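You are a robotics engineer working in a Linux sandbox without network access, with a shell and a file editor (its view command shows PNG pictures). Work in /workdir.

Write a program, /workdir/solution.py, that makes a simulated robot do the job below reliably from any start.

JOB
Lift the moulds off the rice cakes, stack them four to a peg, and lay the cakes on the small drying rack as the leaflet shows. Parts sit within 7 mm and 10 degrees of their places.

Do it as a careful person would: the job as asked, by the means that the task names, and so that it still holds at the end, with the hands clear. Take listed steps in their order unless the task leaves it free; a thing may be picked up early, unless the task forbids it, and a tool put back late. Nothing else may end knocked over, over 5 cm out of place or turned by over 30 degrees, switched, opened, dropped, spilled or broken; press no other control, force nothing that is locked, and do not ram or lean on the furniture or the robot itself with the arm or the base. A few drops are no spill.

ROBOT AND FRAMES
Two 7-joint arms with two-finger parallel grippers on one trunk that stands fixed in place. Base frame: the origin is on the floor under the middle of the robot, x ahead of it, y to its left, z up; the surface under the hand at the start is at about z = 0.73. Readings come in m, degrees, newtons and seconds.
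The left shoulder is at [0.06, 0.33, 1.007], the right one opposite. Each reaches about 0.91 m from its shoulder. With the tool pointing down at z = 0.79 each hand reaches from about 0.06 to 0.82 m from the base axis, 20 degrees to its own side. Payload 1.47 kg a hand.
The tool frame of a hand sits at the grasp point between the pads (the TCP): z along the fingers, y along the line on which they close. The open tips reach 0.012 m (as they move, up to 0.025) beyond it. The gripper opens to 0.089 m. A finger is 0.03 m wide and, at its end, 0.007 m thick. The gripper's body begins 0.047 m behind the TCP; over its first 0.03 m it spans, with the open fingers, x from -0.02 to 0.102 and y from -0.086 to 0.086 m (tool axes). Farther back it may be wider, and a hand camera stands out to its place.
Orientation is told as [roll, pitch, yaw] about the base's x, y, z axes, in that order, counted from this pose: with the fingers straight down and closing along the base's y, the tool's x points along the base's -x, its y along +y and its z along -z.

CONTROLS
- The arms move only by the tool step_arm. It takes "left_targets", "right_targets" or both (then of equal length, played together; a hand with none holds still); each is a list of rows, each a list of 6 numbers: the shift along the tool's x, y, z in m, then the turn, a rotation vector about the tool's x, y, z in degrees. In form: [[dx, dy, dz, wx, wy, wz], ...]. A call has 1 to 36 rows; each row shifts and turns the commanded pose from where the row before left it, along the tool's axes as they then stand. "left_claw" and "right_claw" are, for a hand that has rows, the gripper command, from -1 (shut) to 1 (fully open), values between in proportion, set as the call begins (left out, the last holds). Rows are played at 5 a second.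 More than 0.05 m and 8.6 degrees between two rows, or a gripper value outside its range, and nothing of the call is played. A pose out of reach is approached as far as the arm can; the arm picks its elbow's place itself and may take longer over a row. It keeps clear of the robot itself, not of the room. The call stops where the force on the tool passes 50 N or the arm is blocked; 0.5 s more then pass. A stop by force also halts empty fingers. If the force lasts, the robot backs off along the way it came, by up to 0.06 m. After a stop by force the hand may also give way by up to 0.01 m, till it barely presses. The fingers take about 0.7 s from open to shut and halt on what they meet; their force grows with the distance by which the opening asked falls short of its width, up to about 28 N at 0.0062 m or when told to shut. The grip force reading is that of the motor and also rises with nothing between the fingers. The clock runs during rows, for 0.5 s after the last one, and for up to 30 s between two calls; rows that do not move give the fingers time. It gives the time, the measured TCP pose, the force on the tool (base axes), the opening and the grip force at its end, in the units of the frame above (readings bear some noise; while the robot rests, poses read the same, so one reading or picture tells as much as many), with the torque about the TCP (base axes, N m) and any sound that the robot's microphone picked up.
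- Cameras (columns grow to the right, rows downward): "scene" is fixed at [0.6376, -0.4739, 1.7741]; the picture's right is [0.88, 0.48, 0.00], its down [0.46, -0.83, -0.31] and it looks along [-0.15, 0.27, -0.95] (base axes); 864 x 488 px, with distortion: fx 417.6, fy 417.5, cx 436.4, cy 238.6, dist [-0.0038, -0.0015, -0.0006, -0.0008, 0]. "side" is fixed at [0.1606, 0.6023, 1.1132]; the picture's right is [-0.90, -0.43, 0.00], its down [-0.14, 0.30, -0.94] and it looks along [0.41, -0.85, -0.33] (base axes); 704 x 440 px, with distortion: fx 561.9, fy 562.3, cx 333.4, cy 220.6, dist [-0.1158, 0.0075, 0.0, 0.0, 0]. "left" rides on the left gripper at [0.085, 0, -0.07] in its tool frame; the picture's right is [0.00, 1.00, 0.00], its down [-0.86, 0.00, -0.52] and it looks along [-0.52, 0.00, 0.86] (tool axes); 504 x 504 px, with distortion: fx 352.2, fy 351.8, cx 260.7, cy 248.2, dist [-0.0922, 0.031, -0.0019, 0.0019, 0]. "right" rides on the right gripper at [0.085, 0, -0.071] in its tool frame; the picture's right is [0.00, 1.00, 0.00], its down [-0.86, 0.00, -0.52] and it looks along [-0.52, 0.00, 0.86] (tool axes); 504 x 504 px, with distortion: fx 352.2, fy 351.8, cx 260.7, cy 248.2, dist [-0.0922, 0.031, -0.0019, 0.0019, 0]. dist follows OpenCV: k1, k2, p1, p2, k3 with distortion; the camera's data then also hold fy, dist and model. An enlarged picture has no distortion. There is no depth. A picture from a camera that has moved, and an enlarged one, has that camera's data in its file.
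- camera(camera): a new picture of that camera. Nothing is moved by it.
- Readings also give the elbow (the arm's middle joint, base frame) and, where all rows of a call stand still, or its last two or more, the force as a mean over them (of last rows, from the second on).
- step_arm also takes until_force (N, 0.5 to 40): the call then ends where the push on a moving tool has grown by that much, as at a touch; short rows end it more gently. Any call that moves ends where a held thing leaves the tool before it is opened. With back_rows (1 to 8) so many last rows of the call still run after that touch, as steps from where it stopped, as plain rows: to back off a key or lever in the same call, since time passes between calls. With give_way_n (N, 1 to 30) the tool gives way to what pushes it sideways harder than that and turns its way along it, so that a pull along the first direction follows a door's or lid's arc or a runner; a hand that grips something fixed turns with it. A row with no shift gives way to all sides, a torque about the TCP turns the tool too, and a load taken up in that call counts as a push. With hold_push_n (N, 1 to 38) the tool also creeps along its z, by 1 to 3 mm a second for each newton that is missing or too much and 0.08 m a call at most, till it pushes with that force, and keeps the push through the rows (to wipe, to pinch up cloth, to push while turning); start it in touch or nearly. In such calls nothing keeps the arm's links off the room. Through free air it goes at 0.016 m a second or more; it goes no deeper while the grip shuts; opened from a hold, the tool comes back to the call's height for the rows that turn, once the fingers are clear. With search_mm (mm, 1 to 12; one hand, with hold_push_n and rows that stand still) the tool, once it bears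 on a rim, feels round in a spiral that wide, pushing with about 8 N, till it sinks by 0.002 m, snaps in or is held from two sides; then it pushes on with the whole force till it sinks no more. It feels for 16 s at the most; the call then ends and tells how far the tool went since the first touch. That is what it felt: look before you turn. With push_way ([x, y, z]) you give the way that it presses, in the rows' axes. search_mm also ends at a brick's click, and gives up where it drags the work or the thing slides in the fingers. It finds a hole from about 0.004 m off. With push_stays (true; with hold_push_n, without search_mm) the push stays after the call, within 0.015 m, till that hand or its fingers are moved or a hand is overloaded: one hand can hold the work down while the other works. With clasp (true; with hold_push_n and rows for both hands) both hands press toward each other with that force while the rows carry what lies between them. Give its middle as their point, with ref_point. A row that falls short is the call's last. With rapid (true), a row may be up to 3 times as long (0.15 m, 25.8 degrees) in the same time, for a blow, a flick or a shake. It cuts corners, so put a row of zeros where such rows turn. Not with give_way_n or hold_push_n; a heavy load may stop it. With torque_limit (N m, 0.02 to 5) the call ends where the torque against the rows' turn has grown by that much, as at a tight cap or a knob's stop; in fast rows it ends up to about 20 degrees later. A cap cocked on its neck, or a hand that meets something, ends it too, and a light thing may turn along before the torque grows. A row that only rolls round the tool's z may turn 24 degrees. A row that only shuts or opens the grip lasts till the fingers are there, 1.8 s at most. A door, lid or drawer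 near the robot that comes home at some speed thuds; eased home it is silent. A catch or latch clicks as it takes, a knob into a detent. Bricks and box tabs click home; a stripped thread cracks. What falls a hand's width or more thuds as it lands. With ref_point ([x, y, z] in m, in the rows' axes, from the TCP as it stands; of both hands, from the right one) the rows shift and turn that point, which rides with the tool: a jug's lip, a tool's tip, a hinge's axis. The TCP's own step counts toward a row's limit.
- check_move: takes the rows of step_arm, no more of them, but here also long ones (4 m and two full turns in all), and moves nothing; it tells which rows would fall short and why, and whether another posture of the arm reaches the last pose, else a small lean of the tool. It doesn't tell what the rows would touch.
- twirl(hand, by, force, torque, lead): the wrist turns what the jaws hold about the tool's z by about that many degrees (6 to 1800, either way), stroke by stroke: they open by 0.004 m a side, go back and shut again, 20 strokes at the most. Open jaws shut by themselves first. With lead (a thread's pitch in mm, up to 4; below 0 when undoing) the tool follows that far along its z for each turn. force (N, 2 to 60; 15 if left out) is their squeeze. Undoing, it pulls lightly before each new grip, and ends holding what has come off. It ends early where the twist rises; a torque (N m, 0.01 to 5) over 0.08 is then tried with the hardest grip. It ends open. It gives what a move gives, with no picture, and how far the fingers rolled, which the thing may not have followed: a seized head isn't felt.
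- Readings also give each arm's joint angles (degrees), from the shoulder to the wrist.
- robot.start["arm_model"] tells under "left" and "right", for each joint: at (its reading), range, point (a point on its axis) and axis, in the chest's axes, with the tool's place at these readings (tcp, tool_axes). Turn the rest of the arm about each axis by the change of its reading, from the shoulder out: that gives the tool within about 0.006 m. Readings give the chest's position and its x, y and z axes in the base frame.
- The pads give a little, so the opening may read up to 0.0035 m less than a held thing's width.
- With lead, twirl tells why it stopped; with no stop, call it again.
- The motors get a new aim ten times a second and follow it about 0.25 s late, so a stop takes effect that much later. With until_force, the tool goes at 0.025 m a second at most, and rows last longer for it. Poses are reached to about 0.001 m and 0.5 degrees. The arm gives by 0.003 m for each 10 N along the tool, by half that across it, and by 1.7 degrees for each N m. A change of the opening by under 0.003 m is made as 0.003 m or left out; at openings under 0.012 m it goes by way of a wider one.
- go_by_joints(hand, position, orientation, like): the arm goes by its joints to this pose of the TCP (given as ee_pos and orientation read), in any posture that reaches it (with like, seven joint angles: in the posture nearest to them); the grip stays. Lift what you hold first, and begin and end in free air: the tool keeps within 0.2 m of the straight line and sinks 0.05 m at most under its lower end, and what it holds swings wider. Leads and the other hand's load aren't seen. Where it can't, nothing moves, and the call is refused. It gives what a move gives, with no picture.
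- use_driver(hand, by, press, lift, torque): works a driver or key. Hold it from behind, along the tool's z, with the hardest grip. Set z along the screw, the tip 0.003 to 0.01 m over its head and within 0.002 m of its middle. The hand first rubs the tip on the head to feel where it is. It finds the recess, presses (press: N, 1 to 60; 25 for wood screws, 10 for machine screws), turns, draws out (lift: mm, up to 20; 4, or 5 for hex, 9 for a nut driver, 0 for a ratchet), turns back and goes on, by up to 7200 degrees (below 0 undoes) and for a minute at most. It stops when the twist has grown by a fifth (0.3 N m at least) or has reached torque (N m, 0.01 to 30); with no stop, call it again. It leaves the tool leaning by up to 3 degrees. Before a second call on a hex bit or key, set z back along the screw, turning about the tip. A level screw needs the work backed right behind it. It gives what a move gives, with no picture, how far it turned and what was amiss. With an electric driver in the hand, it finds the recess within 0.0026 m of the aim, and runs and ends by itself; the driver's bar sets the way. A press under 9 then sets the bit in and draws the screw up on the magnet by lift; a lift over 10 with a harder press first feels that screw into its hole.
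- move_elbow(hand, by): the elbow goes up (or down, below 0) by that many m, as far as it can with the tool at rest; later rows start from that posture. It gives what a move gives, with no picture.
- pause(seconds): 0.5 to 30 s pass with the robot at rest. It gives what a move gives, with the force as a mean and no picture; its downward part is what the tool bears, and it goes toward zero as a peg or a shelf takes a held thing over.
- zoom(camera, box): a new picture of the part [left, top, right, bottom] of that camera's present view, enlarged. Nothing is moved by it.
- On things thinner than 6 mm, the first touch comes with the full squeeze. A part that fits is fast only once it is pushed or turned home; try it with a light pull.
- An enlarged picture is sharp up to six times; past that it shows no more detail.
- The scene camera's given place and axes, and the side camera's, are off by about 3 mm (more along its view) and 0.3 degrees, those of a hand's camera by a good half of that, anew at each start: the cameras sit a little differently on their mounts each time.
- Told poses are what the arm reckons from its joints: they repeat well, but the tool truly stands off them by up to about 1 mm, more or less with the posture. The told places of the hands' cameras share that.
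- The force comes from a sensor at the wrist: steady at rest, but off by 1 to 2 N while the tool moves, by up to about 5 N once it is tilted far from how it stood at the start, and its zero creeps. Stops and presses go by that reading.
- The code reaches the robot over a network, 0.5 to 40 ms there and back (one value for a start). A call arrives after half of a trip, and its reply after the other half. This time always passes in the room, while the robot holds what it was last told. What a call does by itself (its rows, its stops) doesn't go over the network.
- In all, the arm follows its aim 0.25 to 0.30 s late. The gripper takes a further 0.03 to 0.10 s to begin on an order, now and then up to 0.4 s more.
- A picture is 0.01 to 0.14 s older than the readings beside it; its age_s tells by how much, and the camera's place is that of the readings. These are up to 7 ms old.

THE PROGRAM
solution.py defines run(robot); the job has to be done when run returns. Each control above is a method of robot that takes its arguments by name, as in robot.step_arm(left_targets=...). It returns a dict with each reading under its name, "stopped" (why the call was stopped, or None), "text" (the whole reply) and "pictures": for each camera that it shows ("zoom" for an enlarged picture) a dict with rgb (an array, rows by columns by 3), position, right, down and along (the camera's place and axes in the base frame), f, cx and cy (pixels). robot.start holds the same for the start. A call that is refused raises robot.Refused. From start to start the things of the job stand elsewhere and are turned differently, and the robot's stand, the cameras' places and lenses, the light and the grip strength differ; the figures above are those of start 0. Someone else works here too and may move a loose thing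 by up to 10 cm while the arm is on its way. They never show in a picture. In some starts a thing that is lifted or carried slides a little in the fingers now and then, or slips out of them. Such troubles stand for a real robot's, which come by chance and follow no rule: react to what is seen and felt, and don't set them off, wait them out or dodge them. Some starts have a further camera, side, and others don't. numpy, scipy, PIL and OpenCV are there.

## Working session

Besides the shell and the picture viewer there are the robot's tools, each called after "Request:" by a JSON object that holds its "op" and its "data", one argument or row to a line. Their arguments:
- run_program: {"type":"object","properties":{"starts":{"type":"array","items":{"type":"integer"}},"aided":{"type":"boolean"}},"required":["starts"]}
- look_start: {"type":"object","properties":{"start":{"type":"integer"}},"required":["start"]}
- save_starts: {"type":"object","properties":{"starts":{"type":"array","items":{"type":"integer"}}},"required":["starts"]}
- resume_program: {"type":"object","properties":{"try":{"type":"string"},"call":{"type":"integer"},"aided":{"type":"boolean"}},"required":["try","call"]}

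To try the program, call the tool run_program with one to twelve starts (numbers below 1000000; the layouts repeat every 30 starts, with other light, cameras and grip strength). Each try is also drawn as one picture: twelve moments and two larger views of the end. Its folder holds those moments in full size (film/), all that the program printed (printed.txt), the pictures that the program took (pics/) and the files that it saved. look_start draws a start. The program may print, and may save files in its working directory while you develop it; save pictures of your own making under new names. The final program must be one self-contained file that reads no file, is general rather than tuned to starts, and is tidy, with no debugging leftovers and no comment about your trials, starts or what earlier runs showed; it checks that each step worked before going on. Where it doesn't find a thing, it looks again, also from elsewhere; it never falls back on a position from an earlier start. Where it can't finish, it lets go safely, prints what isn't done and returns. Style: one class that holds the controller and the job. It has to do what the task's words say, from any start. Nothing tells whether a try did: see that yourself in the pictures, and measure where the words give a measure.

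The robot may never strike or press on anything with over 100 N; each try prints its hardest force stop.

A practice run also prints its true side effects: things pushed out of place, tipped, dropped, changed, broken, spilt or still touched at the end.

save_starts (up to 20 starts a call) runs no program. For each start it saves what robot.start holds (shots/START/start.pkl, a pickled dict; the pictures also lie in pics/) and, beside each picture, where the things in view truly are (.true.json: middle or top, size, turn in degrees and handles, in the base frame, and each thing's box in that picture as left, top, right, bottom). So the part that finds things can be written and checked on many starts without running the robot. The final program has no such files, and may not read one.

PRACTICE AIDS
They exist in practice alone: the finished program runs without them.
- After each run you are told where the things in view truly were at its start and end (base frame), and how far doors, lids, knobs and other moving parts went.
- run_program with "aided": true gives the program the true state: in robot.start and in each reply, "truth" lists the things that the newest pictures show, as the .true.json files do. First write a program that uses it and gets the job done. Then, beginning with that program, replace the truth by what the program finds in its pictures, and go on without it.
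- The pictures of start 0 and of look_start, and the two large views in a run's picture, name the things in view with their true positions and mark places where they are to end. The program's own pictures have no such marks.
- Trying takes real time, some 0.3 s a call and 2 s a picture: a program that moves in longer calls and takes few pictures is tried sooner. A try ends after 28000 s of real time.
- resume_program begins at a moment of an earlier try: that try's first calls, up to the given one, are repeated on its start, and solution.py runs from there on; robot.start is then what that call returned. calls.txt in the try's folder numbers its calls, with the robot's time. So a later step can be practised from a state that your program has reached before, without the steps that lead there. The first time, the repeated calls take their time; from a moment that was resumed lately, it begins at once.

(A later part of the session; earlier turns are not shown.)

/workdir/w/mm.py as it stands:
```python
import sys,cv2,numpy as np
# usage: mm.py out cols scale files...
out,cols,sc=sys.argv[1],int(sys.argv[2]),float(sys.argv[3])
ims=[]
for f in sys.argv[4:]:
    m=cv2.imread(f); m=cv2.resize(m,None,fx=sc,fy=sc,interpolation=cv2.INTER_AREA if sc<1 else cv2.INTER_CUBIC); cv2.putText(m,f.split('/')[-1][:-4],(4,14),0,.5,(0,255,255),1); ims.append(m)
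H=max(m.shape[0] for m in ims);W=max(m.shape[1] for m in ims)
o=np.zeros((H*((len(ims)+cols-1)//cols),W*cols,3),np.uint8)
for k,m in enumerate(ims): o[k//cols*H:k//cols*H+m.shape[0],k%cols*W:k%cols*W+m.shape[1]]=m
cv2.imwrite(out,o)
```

```bash
cd /workdir; sed -n 820,1267p w/job.py
```

```text
    def tints(self, view):
        neutral, dull = self.ramp(np.abs(view.purple), 0.25, 0.12), self.ramp(view.light, 5.45, 5.25)
        dyed, bleached = self.ramp(view.purple, 0.08, 0.25), view.light > 5.4
        return {"dyed": np.where(bleached, cv2.dilate(dyed, np.ones((5, 5))), dyed),
                "white": neutral * self.ramp(view.warm, 0.3, 0.05) * self.ramp(view.warm, -0.6, -0.2) + view.light,
                "mould": neutral * self.ramp(view.warm, 0.02, -0.08) * self.ramp(view.warm, -0.65, -0.45) * dull}

    def outline(self, view, places, radii, low, high):
        """Points on the outlines of upright cylinders, by place, radius and direction."""
        facing = (view.position[:2] - places) @ self.CIRCLE.T > 0
        flat = places[:, None, None] + radii[:, None, None] * self.CIRCLE
        return self.at_height(flat, np.where(facing, low, high)[:, None, :, None])

    def outline_steps(self, view, tint, shape, places, base):
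        """How much a tint falls off across a part's outline, and where that outline shows."""
        top = base + shape.height
        if shape is self.MOULD:
            gaps = np.array([0.001, 0.002])
            inner = self.outline(view, places, shape.radius - gaps, top, top)
            outer = self.outline(view, places, shape.radius + gaps, base, top)
        else:
            gaps = np.array([0.001, 0.003, 0.005])
            inner, outer = (self.outline(view, places, shape.radius - 0.001 + side * gaps, base, top - 0.006)
                            for side in (-1, 1))
        seen = self.sample(view, view.free, np.hstack([inner, outer])).min(1) > 0.99
        return self.sample(view, tint, inner).mean(1) - self.sample(view, tint, outer).mean(1), seen

    def cake_kind(self, view, place, base):
        """A cake's colour, taken between the grains, where bright light does not bleach it."""
        top = self.at_height(place + np.linspace(0.003, 0.015, 7)[:, None, None] * self.CIRCLE,
                             base + self.CAKE.height)
        seen = self.sample(view, view.free, top) > 0.99
        if seen.mean() < 0.3:
            return None
        light, warm, purple = (self.sample(view, image, top)[seen] for image in (view.light, view.warm, view.purple))
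        shaded = light <= max(np.percentile(light, 15), 5.25)
        warm, purple = np.median(warm[shaded]), np.median(purple[shaded])
        if purple > 0.13:
            return "black" if purple - warm > 0.18 * (np.median(light) - 2.7) else "pink"
        return "white" if purple > -0.15 and -0.25 < warm < 0.25 else None

    def sight_radius(self, view):
        return 1.1 * (view.position[2] - self.TABLE)

    def blobs(self, view, tint, radii):
        """Places where a tint is stronger between the first two radii than between the last two."""
        step = 0.002
        places = view.position[:2] + self.grid(np.full(2, self.sight_radius(view) + 0.04), step)
        points = self.at_height(places, self.BLOB_HEIGHT)
        seen = self.sample(view, view.free, points)
        values = self.sample(view, tint, points) * seen
        distance = np.linalg.norm(self.grid((0.04, 0.04), step), axis=-1)
        means, usable = [], self.apart(places, view.position) < self.sight_radius(view)
        for inner, outer in zip(radii, radii[1:]):
            band = ((distance >= inner) & (distance < outer)).astype(np.float32)
            share = cv2.filter2D(seen, -1, band / band.sum())
            means.append(cv2.filter2D(values, -1, band / band.sum()) / (share + 1e-3))
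            usable &= share > 0.5
        score = (means[0] - means[1]) * usable
        return places[(score > 0.15) & (score == cv2.dilate(score, np.ones((17, 17))))]

    def new_part(self, view, kind, place, base, slope, quality, fallen):
        """A part counts as askew if it is not on the lowest ground under it."""
        askew = base > self.support(place + 0.02 * self.CIRCLE).min() + 0.006
        doubt = (view.position[2] - self.TABLE + self.apart(place, view.position)) / quality
        return Record(kind=kind, shape=self.shape(kind), place=place, base=base, slope=slope * askew,
                      askew=askew, fallen=fallen, doubt=doubt)

    def fit_part(self, view, name, tint, guess):
        """Fit an outline to a blob. Only a part that has gone missing can have fallen on others."""
        kind = "mould" if name == "mould" else self.cake_kind(view, guess, self.support(guess))
        if (name, kind) not in self.TINTED:
            return None
        shape, known = self.shape(kind), self.twin(Record(kind=kind, place=guess), self.parts)
        fallen = known.fallen if known else self.sought(kind)
        base, slope = self.support(guess), np.zeros(2)
        if kind != "mould":
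            cakes = [part for part in self.parts if part.kind != "mould" and fallen]
            base, slope = self.rest(guess, [cake for cake in cakes if not known or cake.base < known.base - 0.003])
        elif fallen and ((part := self.fit_fallen_mould(view, tint, guess)) or (known and known.askew)):
            return part

        def score(places):
            steps, seen = self.outline_steps(view, tint, shape, places, base)
            return (np.clip(steps, -0.3, 1) * seen).sum(-1) / (seen.sum(-1) + 5)

        upward = self.sight_ways(view, self.at_height(guess, self.BLOB_HEIGHT))[2, :2]
        place = self.best_fit(score, guess + (base - self.support(guess)) * upward, (0.003, 0.003), 4)
        steps, seen = self.outline_steps(view, tint, shape, place[None], base)
        if seen.mean() < 0.6:
            return None
        least_quartile, least_mean = self.CONTRASTS[name]
        if np.percentile(steps[seen], 25) < least_quartile or steps[seen].mean() < least_mean:
            return None
        return self.new_part(view, kind, place, base, slope, seen.mean() ** 2, fallen)

    def fit_fallen_mould(self, view, tint, guess):
        """Fit a mould that may lie at any height and slope, but not in the surface under it."""
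        start, half = self.at_height(guess, self.BLOB_HEIGHT), self.MOULD.height / 2
        ways = self.sight_ways(view, start)
        wall = (self.MOULD.radius - self.MOULD_WALL / 2) * self.CIRCLE[::3]

        def strength(tries, gap):
            middles, axes = start + tries[:, :3] @ ways, self.sloped_axes(tries[:, 3:])
            foot = middles[:, None] - half * axes[:, 2:] + wall @ axes[:, :2]
            sunk = np.clip(self.TABLE + self.support(foot) - foot[..., 2], 0, 0.01).mean(-1)
            return self.mould_edges(view, middles, axes, gap, tint) - 100 * sunk

        best, fit = max((self.fit_edges(strength, (0, 0, 0, *slope), (0.003, 0.003, 0.006, 0.15, 0.15))
                         for slope in ((0, 0), *0.5 * self.CIRCLE[::10])), key=lambda fit: fit[1])
        if fit < 2.0:
            return None
        middle = start + best[:3] @ ways
        part = self.new_part(view, "mould", middle[:2], middle[2] - half - self.TABLE, best[3:], fit / 4, fallen=True)
        if not part.askew:
            lift = min(part.base - self.support(part.place + wall), key=abs)
            part.place, part.base = part.place - lift * ways[2, :2], part.base - lift
        return part

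    def parts_in(self, view):
        found = []
        for name, tint in self.tints(view).items():
            for guess in self.blobs(view, tint, self.shape(name).bands):
                part = self.fit_part(view, name, tint, guess)
                if part and not self.twin(part, found):
                    found.append(part)
        return found

    def twin(self, part, others):
        return next((other for other in others
                     if other.kind == part.kind and self.apart(other.place, part.place) < 0.02), None)

    def in_plain_sight(self, view, part):
        points = self.outline(view, part.place[None], np.array([0.012, 0.031]), part.base, part.base + 0.015)
        return (self.apart(part.place, view.position) < self.sight_radius(view) - 0.02
                and self.sample(view, view.free, points).mean() > 0.8)

    def update_parts(self, view):
        """Take in the parts that a view shows, and forget those that it shows to be gone."""
        for peg in self.to_base(self.rack, self.PEGS):
            self.hide_post(view, peg, self.MOULD.radius + 0.002, self.RACK_TOP, self.PEG_TOP)
        found = self.parts_in(view)
        gone = [part for part in self.parts if self.in_plain_sight(view, part) and not self.twin(part, found)]
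        for new in found:
            old = self.twin(new, self.parts)
            if old is None:
                self.parts.append(new)
            elif new.doubt < 1.15 * old.doubt or self.apart(new.place, old.place) > 0.008:
                vars(old).update(vars(new))
        for part in sorted(gone, key=lambda part: -part.base):
            if not self.covered(part):
                self.forget([part])

    def forget(self, parts):
        self.parts = [part for part in self.parts if not any(part is other for other in parts)]

    def mould_edges(self, view, middles, axes, gap, tint=None):
        """How well moulds, given by their middles and axes, fit the picture's edges and their tinted top rims."""
        middles, spokes = middles[:, None], self.CIRCLE @ axes[..., :2, :]
        up = axes[..., 2:, :] * self.MOULD.height / 2
        outer, inner = self.MOULD.radius, self.MOULD.radius - self.MOULD_WALL
        facing = ((view.position - middles - outer * spokes) * spokes).sum(-1, keepdims=True) > 0
        strength = sum(self.edge_strength(view, middles + end + radius * spokes, gap * spokes)
                       for radius, end in ((outer, up), (inner, up), (np.where(facing, outer, inner), -up)))
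        if tint is not None:
            rim = self.sample(view, tint, middles + up + (outer + inner) / 2 * spokes)
            for radius, side in ((outer, 1), (inner, -1)):
                beside = middles + side * np.where(facing, -up, up) + (radius + side * (gap + 0.0005)) * spokes
                strength += ((rim - self.sample(view, tint, beside)) * self.sample(view, view.free, beside)).mean(-1)
        return strength

    def measure_held_mould(self, view):
        """Find where the mould sits between the fingers, and the tool's tilt that levels it."""
        def strength(tries, gap):
            axes = self.tool_axes(0, tries[:, 3]) @ view.tool.T
            return self.mould_edges(view, view.tcp + tries[:, :3] @ view.tool.T, axes, gap)

        held = self.held
        expected = np.r_[held.offset, held.tilt]
        best, _ = max((self.fit_edges(strength, expected + (0, 0, 0, turn), (0.003, 0.001, 0.003, 6))
                       for turn in (0, -16, 16, -32, 32)), key=lambda fit: fit[1])
        # A freshly taken mould usually sits as it was gripped, so the typical difference is the camera's error.
        if held.fresh:
            held.arm.fit_errors.append(np.clip(best - expected, -self.FIT_ERROR, self.FIT_ERROR))
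        held.offset, held.tilt, held.fresh = best[:3], best[3], False
        self.hide_held(view)
        # Across the line of sight the peg is seen with the same error, which then cancels.
        error, sight = np.median(held.arm.fit_errors, 0), held.offset - self.CAMERA
        held.offset, held.tilt = held.offset - sight * (error[:3] @ sight) / (sight @ sight), held.tilt - error[3]

    def still_held(self, view):
        """Tell by the grip's force, and for a soft cake by its colour and grain too."""
        force = self.read(self.held.arm, "grasp_force")
        if self.held.kind == "mould":
            return force > 3 and self.read(self.held.arm, "grip_width") > self.MOULD.tight + 0.0015
        middle = view.tcp + view.tool @ self.held.offset
        place, base = middle[:2], middle[2] - self.TABLE - self.CAKE.height / 2
        top = self.at_height(place + self.grid((0.013, 0.013), 0.001), base + self.CAKE.height)
        grain = np.median(self.sample(view, np.abs(view.light - self.blur(view.light, 5)), top))
        return force > 1.0 or (grain > 0.025 and self.cake_kind(view, place, base) == self.held.kind)

    # ------------------------------------------------------------------ moving a part

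    def approach(self, route):
        """Come down on a part in stages, looking at each; tell whether the fingers are around it."""
        arm, part, pose = route.arm, route.part, route.pose
        self.travel(arm, self.raised(pose), part.shape.wide)
        part.doubt = np.inf
        for lift, step in ((self.CLOSE_LOOK, 0.012), (0.0, 0.004)):
            self.update_parts(self.look(arm))
            pose = self.tool_poses(self.middle(part, part.shape), route.offset, *pose[3:])
            gone = not any(other is part for other in self.parts)
            awkward = part.askew and (route.slot or abs(arm.axes[:2, 1] @ part.slope) > 0.25)
            if (gone or awkward or self.apart(pose, arm.pose) > 0.015
                    or self.clearance(pose, part.shape.wide, part) < -0.001):
                return False
            if self.descend(arm, self.raised(pose, lift), self.CAKE.guard, step) > 0.004:
                return False
        return True

    def descend(self, arm, pose, guard, step):
        """Go straight down to a pose, allowing for the arm's sag and stopping at a touch; return the height left."""
        aim = pose + np.r_[arm.pose[:3] - self.measured(arm)[0], 0, 0]
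        self.move(arm, np.r_[aim[:2], arm.pose[2], aim[3:]], aim, guard=guard, step=step)
        return self.measured(arm)[0][2] - pose[2]

    def pick(self, route):
        """Take a part and lift it; tell whether it has come along."""
        arm, part = route.arm, route.part
        if not self.approach(route):
            return False
        self.set_jaws(arm, part.shape.tight)
        self.forget(self.in_the_way(part.place, part.shape) if part.askew else [part])
        self.held = Record(arm=arm, kind=part.kind, shape=part.shape, offset=route.offset, tilt=route.pose[4],
                           fresh=True)
        self.rise(arm)
        return self.check_load() is not None

    def put_pose(self, spot):
        """The best pose that holds the carried part level at a spot, if there is one."""
        held = self.held
        if abs(held.tilt) > 25 or self.blocked(spot, held.shape):
            return None
        poses, cost = self.stances(held.arm, spot, held.shape, held.shape.loose,
                                   np.array([held.tilt]), held.offset[None])
        cost = cost[0] + np.abs(poses[0, :, 3] - held.arm.pose[3]) / 60
        return poses[0, cost.argmin()] if np.isfinite(cost.min()) else None

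    def held_pose(self, spot, yaw):
        return self.tool_poses(self.middle(spot, self.held.shape), self.held.offset, yaw, self.held.tilt)

    def check_load(self):
        """Look at the carried part; return the view past it, or None if it has slipped out."""
        view = self.look(self.held.arm)
        if not self.still_held(view):
            self.held = None
            return None
        if self.held.kind == "mould":
            self.measure_held_mould(view)
        else:
            self.hide_held(view)
        return view

    def lower(self, pose, slack=0.012):
        """Lower the carried part by feel, and let go if it has arrived."""
        arm, shape = self.held.arm, self.held.shape
        if self.descend(arm, pose, shape.guard, 0.004) > slack:
            return False
        self.set_jaws(arm, shape.loose)
        self.held = None
        self.rise(arm)
        return True

    def deliver(self, slot):
        """Bring the carried part to its slot, following the rack if it has been moved."""
        arm, wary = self.held.arm, True
        for _ in range(8):
            pose = self.put_pose(self.spot(slot))
            if pose is None:
                return False
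            arrived = self.travel(arm, self.raised(pose))
            view = self.check_load()
            if view is None:
                return False
            if not arrived:
                continue
            if not self.track_rack(view) and wary:
                wary = not self.rack_stayed()
                continue
            spot = self.spot(slot)
            if slot.kind == "mould":
                spot.place = self.locate_peg(view, spot.place)
            self.update_parts(view)
            pose = self.held_pose(spot, pose[3])
            if self.put_pose(spot) is None or abs(pose[4] - arm.pose[4]) > 4:
                continue
            if slot.kind == "mould":
                pose[2] = max(pose[2] - 0.001, self.TABLE + self.PEG_TOP - self.PALM + 0.0015)
            else:
                self.descend(arm, self.raised(pose, self.CLOSE_LOOK), self.CAKE.guard, 0.012)
                view = self.check_load()
                if view is None:
                    return False
                if not self.track_rack(view) and wary:
                    wary = False
                    continue
            if self.lower(pose):
                return True
        return False

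    def spare_spots(self):
        """Free spots in the trays, and for a mould on the mat, those in reach of both arms first."""
        cells = self.grid((0.08, 0.04), 0.02).reshape(-1, 2)
        frames = self.trays + [self.mat_frame()] * (self.held.kind == "mould")
        places = [place for frame in frames for place in self.to_base(frame, cells)
                  if not self.in_the_way(place, Record(radius=0.045))]
        places.sort(key=lambda place: max(self.apart(place, arm.shoulder) for arm in self.arms))
        return [Record(place=place, base=self.support(place)) for place in places]

    def set_aside(self):
        """Put the carried part down on a free spot, or at worst on whatever is under it."""
        arm = self.held.arm
        self.held.tilt = np.clip(self.held.tilt, -16, 16)
        for _ in range(4):
            spot, pose = next(((spot, pose) for spot in self.spare_spots()
                               if (pose := self.put_pose(spot)) is not None), (None, None))
            if spot is None:
                break
            arrived = self.travel(arm, self.raised(pose))
            view = self.check_load()
            if view is None:
                return
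            self.held.tilt = pose[4]
            self.update_parts(view)
            if arrived and not self.blocked(spot, self.held.shape) and self.lower(pose, 0.025):
                break
        if self.held:
            self.lower(self.held_pose(Record(place=arm.pose[:2], base=0.0), arm.pose[3]), np.inf)
        self.update_parts(self.look(arm))

    def transfer(self, route):
        """Move one part and see where it has ended."""
        if not self.pick(route):
            self.failed_picks.append(route.pose)
            if len(self.failures(route.part)) > 1:
                self.forget(self.in_the_way(route.part.place, route.part.shape))
            self.survey(route.part.place)
        elif route.slot and self.deliver(route.slot):
            self.confirm(route.arm, route.slot)
        elif self.held:
            self.set_aside()

    def confirm(self, arm, slot):
        """See whether the part that was just let go sits in its slot."""
        if slot.kind == "mould":
            self.stacks[slot.peg] += 1
            self.count_moulds(slot.peg)
            return
        slot.tries += 1
        if self.track_rack(view := self.look(arm)):
            self.update_parts(view)
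        else:
            self.survey_rack()

    # ------------------------------------------------------------------ the job

    def search(self, kind):
        """Look around, farther and farther, until every part of a kind is accounted for."""
        hand = next((arm for arm in self.arms if arm.name == self.active), self.arms[1]).pose[:2]
        middles = sorted((frame[:2] for frame in (self.rack, *self.trays)), key=lambda place: self.apart(place, hand))
        steps = [(self.scan, hand)] + [(self.survey, place) for place in middles]
        steps += [(self.count_moulds, peg) for peg in range(len(self.PEGS)) if kind == "mould"]
        steps += [(self.scan, place + way)
                  for way in ((-0.17, 0), (0.15, 0), (0, 0.17), (0, -0.1)) for place in middles]
        for step, target in steps:
            if self.missing(kind):
                step(target)

    def inspect(self):
        """Measure everything on the rack afresh."""
        self.survey_rack()
        for peg in range(len(self.PEGS)):
            self.count_moulds(peg)
        for part in self.parts:
            part.doubt = np.inf
        for side in (-0.07, 0.07):
            view = self.look_over(self.to_base(self.rack, self.MAT_MIDDLE + (side, 0)), 0.24)
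            if view and self.track_rack(view):
                self.update_parts(view)

    def prepare(self):
        """Find the trays, the rack and the parts; failing that, try again with the arms moved aside."""
        cameras = [camera for camera in ("scene", "side") if camera in self.robot.start["pictures"]]
        for places in ((), ((0.42, 0.50), (0.30, -0.50)), ((0.36, 0.25), (0.36, -0.25))):
            for arm, place in zip(self.arms, np.array(places)):
                self.move(arm, np.r_[self.at_height(place, 0.28), arm.pose[3], 0])
            for camera in cameras:
                if (self.find_layout(self.view(camera, self.robot.camera(camera=camera)["pictures"][camera]))
                        and all(self.survey_tray(*side) for side in enumerate(self.arms)) and self.survey_rack()):
                    return True
        return False

    def next_route(self):
        """The next transfer in the leaflet's order, after a search for parts that are missing."""
        for kind in self.KINDS:
            if self.sought(kind):
                self.search(kind)
                self.written_off[kind] = self.missing(kind)
            if self.open_slots(kind) and self.loose_parts(kind):
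                if route := self.plan(kind):
                    return route
                if self.clearings[kind] < self.MAX_CLEARINGS and (route := self.plan_clearing(kind)):
                    self.clearings[kind] += 1
                    return route
        return None

    def work(self):
        """Do the job, inspect it, and mend what is wanting."""
        self.working = True
        for _ in range(self.MAX_ROUNDS):
            self.written_off = {}
            while self.transfers < self.MAX_TRANSFERS and (route := self.next_route()):
                self.transfers += 1
                self.transfer(route)
            self.inspect()
            if not any(map(self.open_slots, self.KINDS)):
                return

    def finish(self):
        if self.held:
            self.set_aside()
        for arm in self.arms:
            if arm.name == self.active:
                self.park(arm)

    def run(self):
        for stage in (lambda: self.prepare() and self.work(), self.finish):
            try:
                stage()
            except self.robot.Refused as refusal:
                print(f"The robot refused a call: {refusal}")
        undone = [f"{len(self.open_slots(kind))} {kind}" for kind in self.KINDS if self.open_slots(kind)]
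        print("Not in place: " + ", ".join(undone) if undone else "All moulds are stacked and all cakes laid out.")


def run(robot):
    RiceCakeJob(robot).run()
```

```bash
cd /workdir; ls runs | tail -22; cat w/dbg.py
```

```text
019_start5
019_start6
020_start100
020_start101
020_start102
020_start103
020_start104
020_start105
020_start106
020_start107
020_start108
020_start109
021_start105
021_start109
021_start110
021_start111
021_start112
021_start113
021_start114
021_start115
021_start116
021_start117

# ===== debug harness =====
import time, pickle, copy, traceback
np.set_printoptions(precision=3, suppress=True, linewidth=220)
LOG = open('log.txt', 'w', buffering=1)
def log(*a): print(*a, file=LOG)
class Debug(RiceCakeJob):
    n = 0; all_truth = {}
    def move(self, arm, *g, **k):
        ok = super().move(arm, *g, **k); r = self.reading; place, _ = self.measured(arm)
        extra = [(q, r[q]) for q in r if not q.startswith(('left_', 'right_', 'chest', 'stopped')) and 'allow' not in q and q not in ('text', 'clock', 'pictures', 'truth')]
        log(f"    mv {arm.name[0]} t={r['clock']} {g[-1]} {'ok' if ok else 'SHORT'} err{((place - g[-1][:3]) * 1000).round(1)} F{self.read(arm, 'wrist_force')} w{self.read(arm, 'grip_width')} g{self.read(arm, 'grasp_force')} J{np.round(self.read(arm, 'joint angles')).astype(int)}", k, r['stopped'] or '', extra or '')
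        return ok
    def set_jaws(self, arm, o):
        super().set_jaws(arm, o); log(f"    jaws w{self.read(arm, 'grip_width')} g{self.read(arm, 'grasp_force')} F{self.read(arm, 'wrist_force')}")
    def look(self, arm):
        v = super().look(arm); self.n += 1; r = self.reading; p = dict(r['pictures'][arm.name]); rgb = p.pop('rgb')
        tag = traceback.extract_stack()[-2].name
        cv2.imwrite(f'{self.n:03d}_{tag}.jpg', rgb[..., ::-1], [cv2.IMWRITE_JPEG_QUALITY, 97, cv2.IMWRITE_JPEG_SAMPLING_FACTOR, cv2.IMWRITE_JPEG_SAMPLING_FACTOR_444])
        state = {k: getattr(self, k) for k in ('trays', 'borders', 'parts', 'casts', 'stacks', 'rack', 'held', 'arms')}
        pickle.dump(dict(p, cur={k: x for k, x in r.items() if k not in ('pictures', 'arm_model')}, truth=r.get('truth'), hand=arm.name, tag=tag, state=state), open(f'{self.n:03d}_{tag}.pkl', 'wb'))
        note = ''
        if r.get('truth'):
            self.all_truth = {k: t for k, t in self.all_truth.items() if not any(self.apart(np.array(u['centre']), np.array(t['centre'])) < .02 for u in r['truth'])} | {(t['name'], tuple(t['centre'])): t for t in r['truth']}
            for t in r['truth']:
                c = np.array(t['centre'])
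                if 'rack' in t['name']: self.true_rack = np.r_[c[:2], np.radians(t['yaw'])]
                elif np.linalg.norm(c - v.tcp) < 0.045 and self.held: note += f" true-in-hand {t['name'][:5]} {((c - v.tcp) @ v.tool * 1000).round(1)} tilt {t['tilt']}"
        log(f'  look {self.n} {tag} {arm.name}' + note)
        return v
    def match(self, image, pattern, frame, turns, step):
        f, q = super().match(image, pattern, frame, turns, step); self.lastfit = q
        if pattern is self.weave: log(f'    weave fit {q:.2f} shift {((f[:2] - frame[:2]) * 1000).round(1)} {np.degrees(f[2] - frame[2]):.1f}')
        else: log(f'    outline {f} fit {q:.2f}')
        return f, q
    def update_parts(self, v):
        before = list(self.parts); super().update_parts(v)
        if self.weave is not None and not hasattr(self, 'saved'): self.saved = 1; np.save('weave.npy', self.weave)
        new = [p for p in self.parts if not any(p is q for q in before)]; gone = [p for p in before if not any(p is q for q in self.parts)]
        f = lambda L: ' '.join(f'{p.kind}{p.place}' + (f'ASKEW(b{p.base * 1000:.0f} s{p.slope.round(2)})' if p.askew else '') for p in L)
        odd = [p for p in before if p.askew]
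        if odd: log('    askew', f(odd))
        if new or gone: log('    parts', '+ ' + f(new) if new else '', '- ' + f(gone) if gone else '')
    def find_layout(self, v):
        r = super().find_layout(v); log('  find_layout', r, self.rack, self.trays)
        if ZOOM and r and v.camera == 'scene':
            c = self.project(v, self.at_height(self.rack[:2] + (0.2, 0), 0.06))
            try: cv2.imwrite('leaf.png', self.robot.zoom(camera='scene', box=[int(c[0] - 70), max(int(c[1] - 55), 0), int(c[0] + 70), int(c[1] + 55)])['pictures']['zoom']['rgb'][..., ::-1])
            except Exception as e: log('zoom', e)
        return r
    def still_held(self, v):
        r = super().still_held(v)
        if not r: log('LOST', self.held.kind)
        return r
    def measure_held_mould(self, v):
        was = np.r_[self.held.offset * 1000, self.held.tilt].round(1); super().measure_held_mould(v); log('    in hand', was, '->', np.r_[self.held.offset * 1000, self.held.tilt].round(1))
    drops = 0
    def deliver(self, slot):
        if not hasattr(self, 'rng'): self.rng = np.random.default_rng(int(self.robot.start['pictures']['scene']['rgb'].sum()))
        pose = self.put_pose(self.spot(slot)); arm = self.held.arm
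        if pose is not None and self.drops < MAX_DROPS and self.rng.random() < DROP:
            self.drops += 1; share = float(np.clip(self.rng.uniform(-0.4, 1.3), 0, 1))
            self.move(arm, arm.pose + share * (self.raised(pose) - arm.pose)); log('DROP', self.held.kind, arm.pose, 'share %.2f' % share)
            self.set_jaws(arm, self.held.shape.loose); self.set_jaws(arm, self.held.shape.tight)
            self.check_load()
            if not self.held: return False
        r = super().deliver(slot); log('  deliver ->', r); return r
    def locate_peg(self, v, g):
        r = super().locate_peg(v, g); log('    peg top', ((r - g) * 1000).round(1), 'NOT FOUND' if r is g else ''); return r
    def transfer(self, r):
        log(f'TRANSFER {r.part.kind} {r.part.place}{" ASKEW" * int(r.part.askew)} off {(r.offset * 1000).round(1)} {r.arm.name} cost {r.cost:.1f} pose {r.pose} slot {r.slot and r.slot.local} t={self.reading["clock"]}')
        true = [np.array(t['centre'][:2]) for t in self.all_truth.values() if r.part.kind[:4] in t['name'] and self.apart(np.array(t['centre']), r.part.place) < .015]
        was = r.part.place; super().transfer(r)
        if true: log('  PICK err planned', ((was - true[0]) * 1000).round(1), 'final', ((r.part.place - true[0]) * 1000).round(1))
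        if r.slot and r.slot.kind != 'mould':
            s = self.spot(r.slot).place; near = [p for p in self.parts if self.apart(p.place, s) < 0.03]
            true = [(self.to_local(self.true_rack, np.array(t['centre'])) - r.slot.local, t['tilt']) for t in self.reading.get('truth') or [] if 'cake' in t['name'] and self.apart(np.array(t['centre']), s) < 0.03]
            log('  RESULT seen', [((self.to_local(self.rack, p.place) - r.slot.local) * 1000).round(1) for p in near], 'true', [((e * 1000).round(1), t) for e, t in true])
def wrap(name):
    def f(self, *a, **k):
        if name in ('search', 'inspect', 'set_aside', 'survey_rack', 'plan_clearing', 'survey'): log(name.upper(), a)
        r = getattr(RiceCakeJob, name)(self, *a, **k); log(f'  {name} -> {(r * 1000).round(1) if name == "calibrate" else bool(r) if name == "plan_clearing" else r}', self.stacks if name == 'count_moulds' else ''); return r
    setattr(Debug, name, f)
for name in ('pick', 'count_moulds', 'search', 'inspect', 'set_aside', 'survey_rack', 'survey_tray', 'raise_elbow', 'calibrate', 'stack_in', 'plan_clearing', 'survey', 'approach'): wrap(name)
def run(robot):
    j = Debug(robot)
    try: j.run()
    except Exception: log(traceback.format_exc()); print(traceback.format_exc()[-600:])
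    log('END', j.reading['clock'], [(s.kind[0], ((j.to_local(j.rack, p.place) - s.local) * 1000).round(1).tolist()) for s in j.slots if s.kind != 'mould' and (p := j.occupant(s))])
ZOOM = None
DROP, MAX_DROPS = 0.0, 5
```

```bash
cd /workdir; sed -n 250,292p runs/021_start114/log.txt | cut -c1-260
```

```text
    mv r t=290.9 [  0.455  -0.604   0.758 265.275   0.   ] ok err[ 0.4 -0.1 -1.4] F[0.0, 0.5, 0.2] w0.0708 g0.0 J[ -39   23    4  126   -2   31 -118] {'guard': 3.0, 'step': 0.004}  
  approach -> True 
    mv r t=292.5 [  0.455  -0.604   0.758 265.275   0.   ] ok err[ 0.4 -0.1 -1.2] F[-0.1, 0.4, 0.0] w0.0576 g16.8 J[ -39   23    4  126   -2   31 -118] {'opening': 0.054}  
    jaws w0.0576 g17.3 F[-0.1, 0.4, 0.2]
    mv r t=295.3 [  0.455  -0.604   0.784 265.275   0.   ] ok err[ 0.2 -0.2 -1.1] F[0.2, 0.3, -0.1] w0.0576 g16.7 J[ -39   19    4  126   -2   35 -119] {'step': 0.008}  
    mv r t=296.9 [  0.455  -0.604   0.86  265.275   0.   ] ok err[ 0.7 -0.1 -0.5] F[-0.4, 0.2, 0.1] w0.0576 g16.8 J[ -39   10    4  123   -1   46 -120] {}  
  look 45 check_load right
    in hand [ 0.   0.  16.7  0. ] -> [-0.6  1.1 17.3  0.8]
  pick -> True 
    mv r t=300.8 [  0.592  -0.271   0.86  268.81    0.756] ok err[ 0.5  0.3 -0.3] F[0.2, 0.1, -0.1] w0.0576 g16.6 J[-14  20  22 111  -9  50 -77] {'opening': None}  
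  look 46 check_load right
    in hand [-0.6  1.1 17.3  0.8] -> [ 8.8  1.2 31.6 21.2]
    weave fit 0.77 shift [0. 0.] 0.0
    peg top [-0.1 -0.1] 
    mv r t=303.8 [  0.592  -0.29    0.86  268.81   21.174] ok err[ 0.7 -0.  -0.8] F[0.4, 0.4, -0.2] w0.0576 g16.4 J[ -29   22   28  112   14   50 -101] {'opening': None}  
  look 47 check_load right
    in hand [ 8.8  1.2 31.6 21.2] -> [ 8.7  1.2 32.6 22.4]
    weave fit 0.80 shift [0. 0.] 0.0
    peg top [ 0.2 -1.7] 
    mv r t=308.0 [  0.591  -0.293   0.827 268.81   22.422] SHORT err[ 0.6  0.  10. ] F[0.0, 0.7, -0.2] w0.0576 g16.7 J[ -29   25   28  112   15   48 -103] {'guard': 6.0, 'step': 0.004} stopped in row 11 (right hand): the force on the tool changed by as much as
    mv r t=309.2 [  0.592  -0.293   0.837 268.9    22.3  ] ok err[ 0.1 -0.1  0.2] F[0.2, 0.4, 0.0] w0.066 g0.2 J[ -29   25   28  112   15   48 -103] {'opening': 0.066}  
    jaws w0.066 g0.0 F[0.0, 0.3, -0.2]
    mv r t=311.4 [  0.592  -0.293   0.86  268.9    22.3  ] ok err[-0.4 -0.3  0.1] F[0.1, 0.0, -0.2] w0.066 g0.1 J[ -30   22   28  111   16   50 -102] {}  
  deliver -> True
    mv r t=312.9 [  0.595  -0.216   0.865 268.81    0.   ] ok err[ 0.4 -0.4  0.7] F[-0.1, 0.3, 0.1] w0.0888 g0.0 J[ -8  22  22 107 -10  52 -70] {'opening': 0.089}  
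  look 48 look_over right
    weave fit 0.81 shift [0. 0.] 0.0
  stack_in -> 2.896462779385679 
    mv r t=315.8 [  0.555  -0.231   0.865 313.81    0.   ] ok err[0.3 0.1 0.6] F[-0.2, 0.5, 0.0] w0.0888 g0.2 J[ -17   16   30  118  -10   49 -116] {'opening': 0.089}  
  look 49 look_over right
    weave fit 0.81 shift [0. 0.] 0.0
  stack_in -> 2.918148670807067 
    mv r t=322.4 [  0.62   -0.319   0.865 118.81    0.   ] ok err[-0.2  0.2  0. ] F[0.0, 0.5, 0.1] w0.0888 g0.0 J[  3  23  -2 104   2  53  61] {'opening': 0.089}  
  look 50 look_over right
    weave fit 0.69 shift [0. 0.] 0.0
  stack_in -> 3.007527208081341 
    parts + mould[ 0.598 -0.352]ASKEW(b18 s[0. 0.]) 
  count_moulds -> None [4, 3]
PLAN_CLEARING ('mould',)
  plan_clearing -> True 
TRANSFER mould [ 0.598 -0.352] ASKEW off [-0.1 -0.  17.7] right cost 5.6 pose [  0.597  -0.351   0.773 132.632   4.   ] slot None t=322.4
    mv r t=324.6 [  0.597  -0.351   0.86  132.632   4.   ] ok err[ 0.2 -0.1 -0.2] F[0.0, 0.1, 0.2] w0.0708 g0.0 J[  1  18  -2 113  -3  46  48] {'opening': 0.071}  
  look 51 approach right
```

```bash
cd /workdir; grep -h "jaws w0.04" runs/021_*/log.txt | awk '{print $2,$3}' | sed 's/[wg]//g' | sort -k2 -n | awk '{a[NR]=$0} END{print NR; for(i=1;i<=NR;i+=8) print a[i]; print a[NR]}'; grep -h "'opening': 0.043" runs/021_*/log.txt | grep -o " g[0-9.]* " | sed 's/g//' | sort -n | awk '{a[NR]=$0} END{print NR; for(i=1;i<=NR;i+=8) printf "%s", a[i]; print a[NR]}'; grep -il dent runs/*/printed.txt | head
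```

```text
124
0.0435 1.7
0.0437 2.1
0.0441 2.2
0.0437 2.3
0.0439 2.4
0.0445 2.4
0.0439 2.5
0.0441 2.5
0.0439 2.6
0.0444 2.6
0.044 2.7
0.044 2.8
0.0443 2.8
0.0439 3.0
0.0435 3.1
0.044 3.3
0.042 4.2
124
 1.6  2.2  2.3  2.4  2.5  2.5  2.6  2.7  2.7  2.8  2.9  2.9  3.0  3.1  3.8  7.3  13.9 
```

```bash
cd /workdir/runs/021_start114; python ../../w/mm.py /tmp/a.png 3 1 045_*.jpg 046_*.jpg 047_*.jpg 048_*.jpg 049_*.jpg 050_*.jpg; grep -h "'opening': 0.043" ../021_*/log.txt | grep -E " g([4-9]|1[0-9])\.[0-9] " | cut -c1-330; cat printed.txt; sed -n 292,345p log.txt | cut -c1-200
```

```text
    mv l t=428.5 [ 0.607  0.102  0.759 52.266  0.   ] ok err[-0.2  0.   0.6] F[-0.7, 0.0, 3.4] w0.0397 g13.9 J[  45   43  -27   97   25   47 -120] {'opening': 0.043}  
    mv r t=466.8 [  0.473  -0.578   0.761 269.046   0.   ] SHORT err[ 0.3 -0.2 -2. ] F[-0.2, -0.7, 0.8] w0.0464 g7.6 J[ -31   23    0  126    0   32 -120] {'opening': 0.043} stopped in row 3 (right hand): the held thing left the tool; the commanded pose is now the measured one 
    mv r t=693.7 [  0.387  -0.492   0.757 273.691   0.   ] SHORT err[-0.1 -0.  -0.2] F[-0.3, -0.8, -0.8] w0.0451 g4.8 J[  19   10  -42  150   17   24 -132] {'opening': 0.043} stopped in row 3 (right hand): the held thing left the tool; the commanded pose is now the measured one 
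    mv r t=727.3 [  0.301  -0.578   0.759 223.949  -4.   ] SHORT err[-0.   0.1 -0.4] F[-0.1, -1.0, 0.6] w0.0451 g5.6 J[  0   6 -43 154  -1  22 -86] {'opening': 0.043} stopped in row 3 (right hand): the held thing left the tool; the commanded pose is now the measured one 
    mv r t=516.6 [  0.593   0.092   0.76  150.518   4.   ] ok err[0.3 0.1 0.7] F[0.5, 0.6, 1.1] w0.042 g4.2 J[38 55  3 69 -7 54 73] {'opening': 0.043}  
    mv r t=754.7 [  0.51    0.077   0.758 192.416   0.   ] SHORT err[-0.6  0.9 -0.2] F[-0.3, 0.9, 0.5] w0.0435 g5.3 J[ 28  43  17  93 -16  46  40] {'opening': 0.043} stopped in row 3 (right hand): the held thing left the tool; the commanded pose is now the measured one 
    mv r t=622.4 [  0.553  -0.684   0.758 241.426   0.   ] SHORT err[-0.   0.2  0. ] F[-0.2, 1.0, -0.2] w0.0445 g4.2 J[-43  42   9  93  -9  46 -92] {'opening': 0.043} stopped in row 3 (right hand): the held thing left the tool; the commanded pose is now the measured one 
    mv r t=693.6 [  0.447   0.016   0.758 131.647   0.   ] SHORT err[-0.4 -0.4  0.3] F[0.4, 0.3, 1.3] w0.0456 g7.3 J[ 21  30  21 117 -17  37 102] {'opening': 0.043} stopped in row 3 (right hand): the held thing left the tool; the commanded pose is now the measured one 
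    mv r t=727.1 [  0.355   0.096   0.759 182.579   0.   ] SHORT err[ 0.1 -0.2  0.3] F[-0.5, 1.5, -1.2] w0.0465 g9.2 J[ 31  30  24 117 -20  37  67] {'opening': 0.043} stopped in row 3 (right hand): the held thing left the tool; the commanded pose is now the measured one 
All moulds are stacked and all cakes laid out.
  look 51 approach right
    askew mould[ 0.598 -0.352]ASKEW(b18 s[0. 0.])
    mv r t=328.9 [  0.597  -0.351   0.799 132.632   4.   ] ok err[ 0.7 -0.   0.2] F[-0.5, 0.1, 0.5] w0.0708 g0.1 J[  1  24  -2 116  -3  37  48] {'guard': 3.0, 'step': 0.012}  
  look 52 approach right
    askew mould[ 0.598 -0.352]ASKEW(b18 s[0. 0.])
    mv r t=332.1 [  0.596  -0.351   0.773 132.632   4.   ] ok err[ 0.7 -0.4  0.3] F[-0.3, 0.0, 0.5] w0.0708 g0.2 J[  1  27  -2 116  -3  34  48] {'guard': 3.0, 'step': 0.004}  
  approach -> True 
    mv r t=333.4 [  0.596  -0.351   0.773 132.632   4.   ] ok err[ 0.7 -0.4  0.6] F[0.0, 0.0, 0.6] w0.0585 g16.7 J[  1  27  -2 116  -3  34  48] {'opening': 0.054}  
    jaws w0.0585 g16.6 F[-0.2, 0.1, 0.3]
    mv r t=336.2 [  0.596  -0.351   0.799 132.632   4.   ] ok err[ 0.3 -0.4 -0.2] F[0.2, 0.4, 0.0] w0.0585 g16.7 J[  1  24  -3 116  -3  37  48] {'step': 0.008}  
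    mv r t=337.6 [  0.596  -0.351   0.86  132.632   4.   ] ok err[-0.4 -0.9 -0.1] F[0.1, 0.0, 0.1] w0.0585 g17.2 J[  1  18  -3 114  -3  46  48] {}  
  look 53 check_load right
    in hand [-0.1 -0.  17.7  4. ] -> [ 0.5 -1.4 15.6  4.2]
  pick -> True 
SET_ASIDE ()
    mv r t=341.2 [  0.401  -0.129   0.86  135.362   4.186] ok err[ 0.3 -0.1  0.5] F[-0.3, 0.6, 0.4] w0.0585 g16.3 J[ 20  -5  12 142  -4  42  80] {'opening': None}  
  look 54 check_load right
    in hand [ 0.5 -1.4 15.6  4.2] -> [ 0.8 -1.3 15.9  3.9]
    mv r t=349.1 [  0.401  -0.128   0.767 135.362   4.186] ok err[0.  0.4 2.1] F[-0.7, -0.3, 4.8] w0.0585 g16.6 J[ 20   9  11 145 -13  26  88] {'guard': 6.0, 'step': 0.004}  
    mv r t=350.9 [  0.401  -0.128   0.767 135.362   4.186] ok err[-0.1  0.4  2.1] F[-0.2, 0.2, 0.3] w0.0657 g0.2 J[ 20   9  11 145 -13  26  88] {'opening': 0.066}  
    jaws w0.0657 g0.1 F[0.0, 0.4, 0.0]
    mv r t=353.7 [  0.401  -0.128   0.793 135.362   4.186] ok err[0.1 0.4 0.5] F[0.1, 0.1, 0.0] w0.0657 g0.0 J[ 20   5  12 145 -10  30  85] {'step': 0.008}  
    mv r t=355.1 [  0.401  -0.128   0.86  135.362   4.186] ok err[-0.2  0.1  0.7] F[-0.1, 0.0, 0.5] w0.0657 g0.1 J[ 20  -6  13 142  -4  42  80] {}  
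  look 55 set_aside right
    parts + mould[ 0.402 -0.128] 
  set_aside -> None 
TRANSFER mould [ 0.402 -0.128] off [ 0.   0.  16.7] right cost 0.0 pose [  0.402  -0.128   0.768 135.535   0.   ] slot [0.07 0.11] t=355.1
    mv r t=372.3 [  0.402  -0.128   0.86  135.535   0.   ] ok err[0.3 0.5 0.4] F[-0.1, 0.4, 0.4] w0.0708 g0.0 J[ 20  -5  11 141   2  43  74] {'opening': 0.071}  
  look 56 approach right
    mv r t=380.1 [  0.402  -0.128   0.794 135.535   0.   ] ok err[0.1 0.  0.3] F[-0.1, 0.4, 0.2] w0.0708 g0.0 J[ 19   5  11 144  -1  30  76] {'guard': 3.0, 'step': 0.012}  
  look 57 approach right
    mv r t=386.5 [  0.402  -0.128   0.768 135.535   0.   ] ok err[0.3 0.1 0.5] F[0.2, 0.2, 0.2] w0.0708 g0.1 J[ 20   9  10 145  -3  26  78] {'guard': 3.0, 'step': 0.004}  
  approach -> True 
    mv r t=387.9 [  0.402  -0.128   0.768 135.535   0.   ] ok err[0.4 0.2 0.7] F[0.0, -0.1, 0.3] w0.0585 g18.5 J[ 20   9  10 144  -3  26  78] {'opening': 0.054}  
    jaws w0.0585 g18.7 F[-0.4, 0.2, 0.0]
    mv r t=390.6 [  0.402  -0.128   0.794 135.535   0.   ] ok err[-0.  -0.2  0.3] F[0.1, 0.3, 0.2] w0.0585 g19.3 J[ 19   5  11 144  -1  30  76] {'step': 0.008}  
    mv r t=392.0 [  0.402  -0.128   0.86  135.535   0.   ] ok err[-0.1 -0.4  0.2] F[0.1, 0.5, 0.0] w0.0585 g18.6 J[ 19  -5  11 142   2  43  74] {}  
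  look 58 check_load right
    in hand [ 0.   0.  16.7  0. ] -> [ 1. -1. 16. -1.]
  pick -> True 
    mv r t=395.4 [  0.592  -0.271   0.86  133.81   -0.969] ok err[ 0. -0.  0.] F[0.4, 0.6, 0.4] w0.0585 g19.0 J[  6  20   0 110   1  51  51] {'opening': None}  
  look 59 check_load right
    in hand [ 1. -1. 16. -1.] -> [ 1.1 -0.7 15.7 -1.2]
    weave fit 0.67 shift [0. 0.] 0.0
    peg top [-0.8 -0.1] 
    mv r t=400.6 [  0.592  -0.271   0.815 133.81   -1.199] ok err[ 1.2 -0.2  3.1] F[-0.6, 0.3, 5.2] w0.0585 g18.9 J[  6  24   0 112   1  45  51] {'guard': 6.0, 'step': 0.004}  
    mv r t=402.4 [  0.592  -0.271   0.815 133.81   -1.199] ok err[ 1.2 -0.2  3.1] F[0.1, 0.2, 0.1] w0.0657 g0.0 J[  6  23   0 112   1  45  51] {'opening': 0.066}  
    jaws w0.0657 g0.1 F[-0.1, 0.4, 0.3]
    mv r t=404.8 [  0.592  -0.271   0.86  133.81   -1.199] ok err[-0.  -0.2  0.2] F[0.0, 0.3, 0.3] w0.0657 g0.1 J[  6  20   0 110   1  51  51] {}  
  deliver -> True
    mv r t=406.4 [  0.62   -0.319   0.865 118.81    0.   ] ok err[-0.6 -0.7 -0.7] F[0.1, 0.3, 0.5] w0.0888 g0.1 J[  4  23  -4 104   2  53  61] {'opening': 0.089}  
  look 60 look_over right
    weave fit 0.69 shift [0. 0.] 0.0
  stack_in -> 4.006747085759871 
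```

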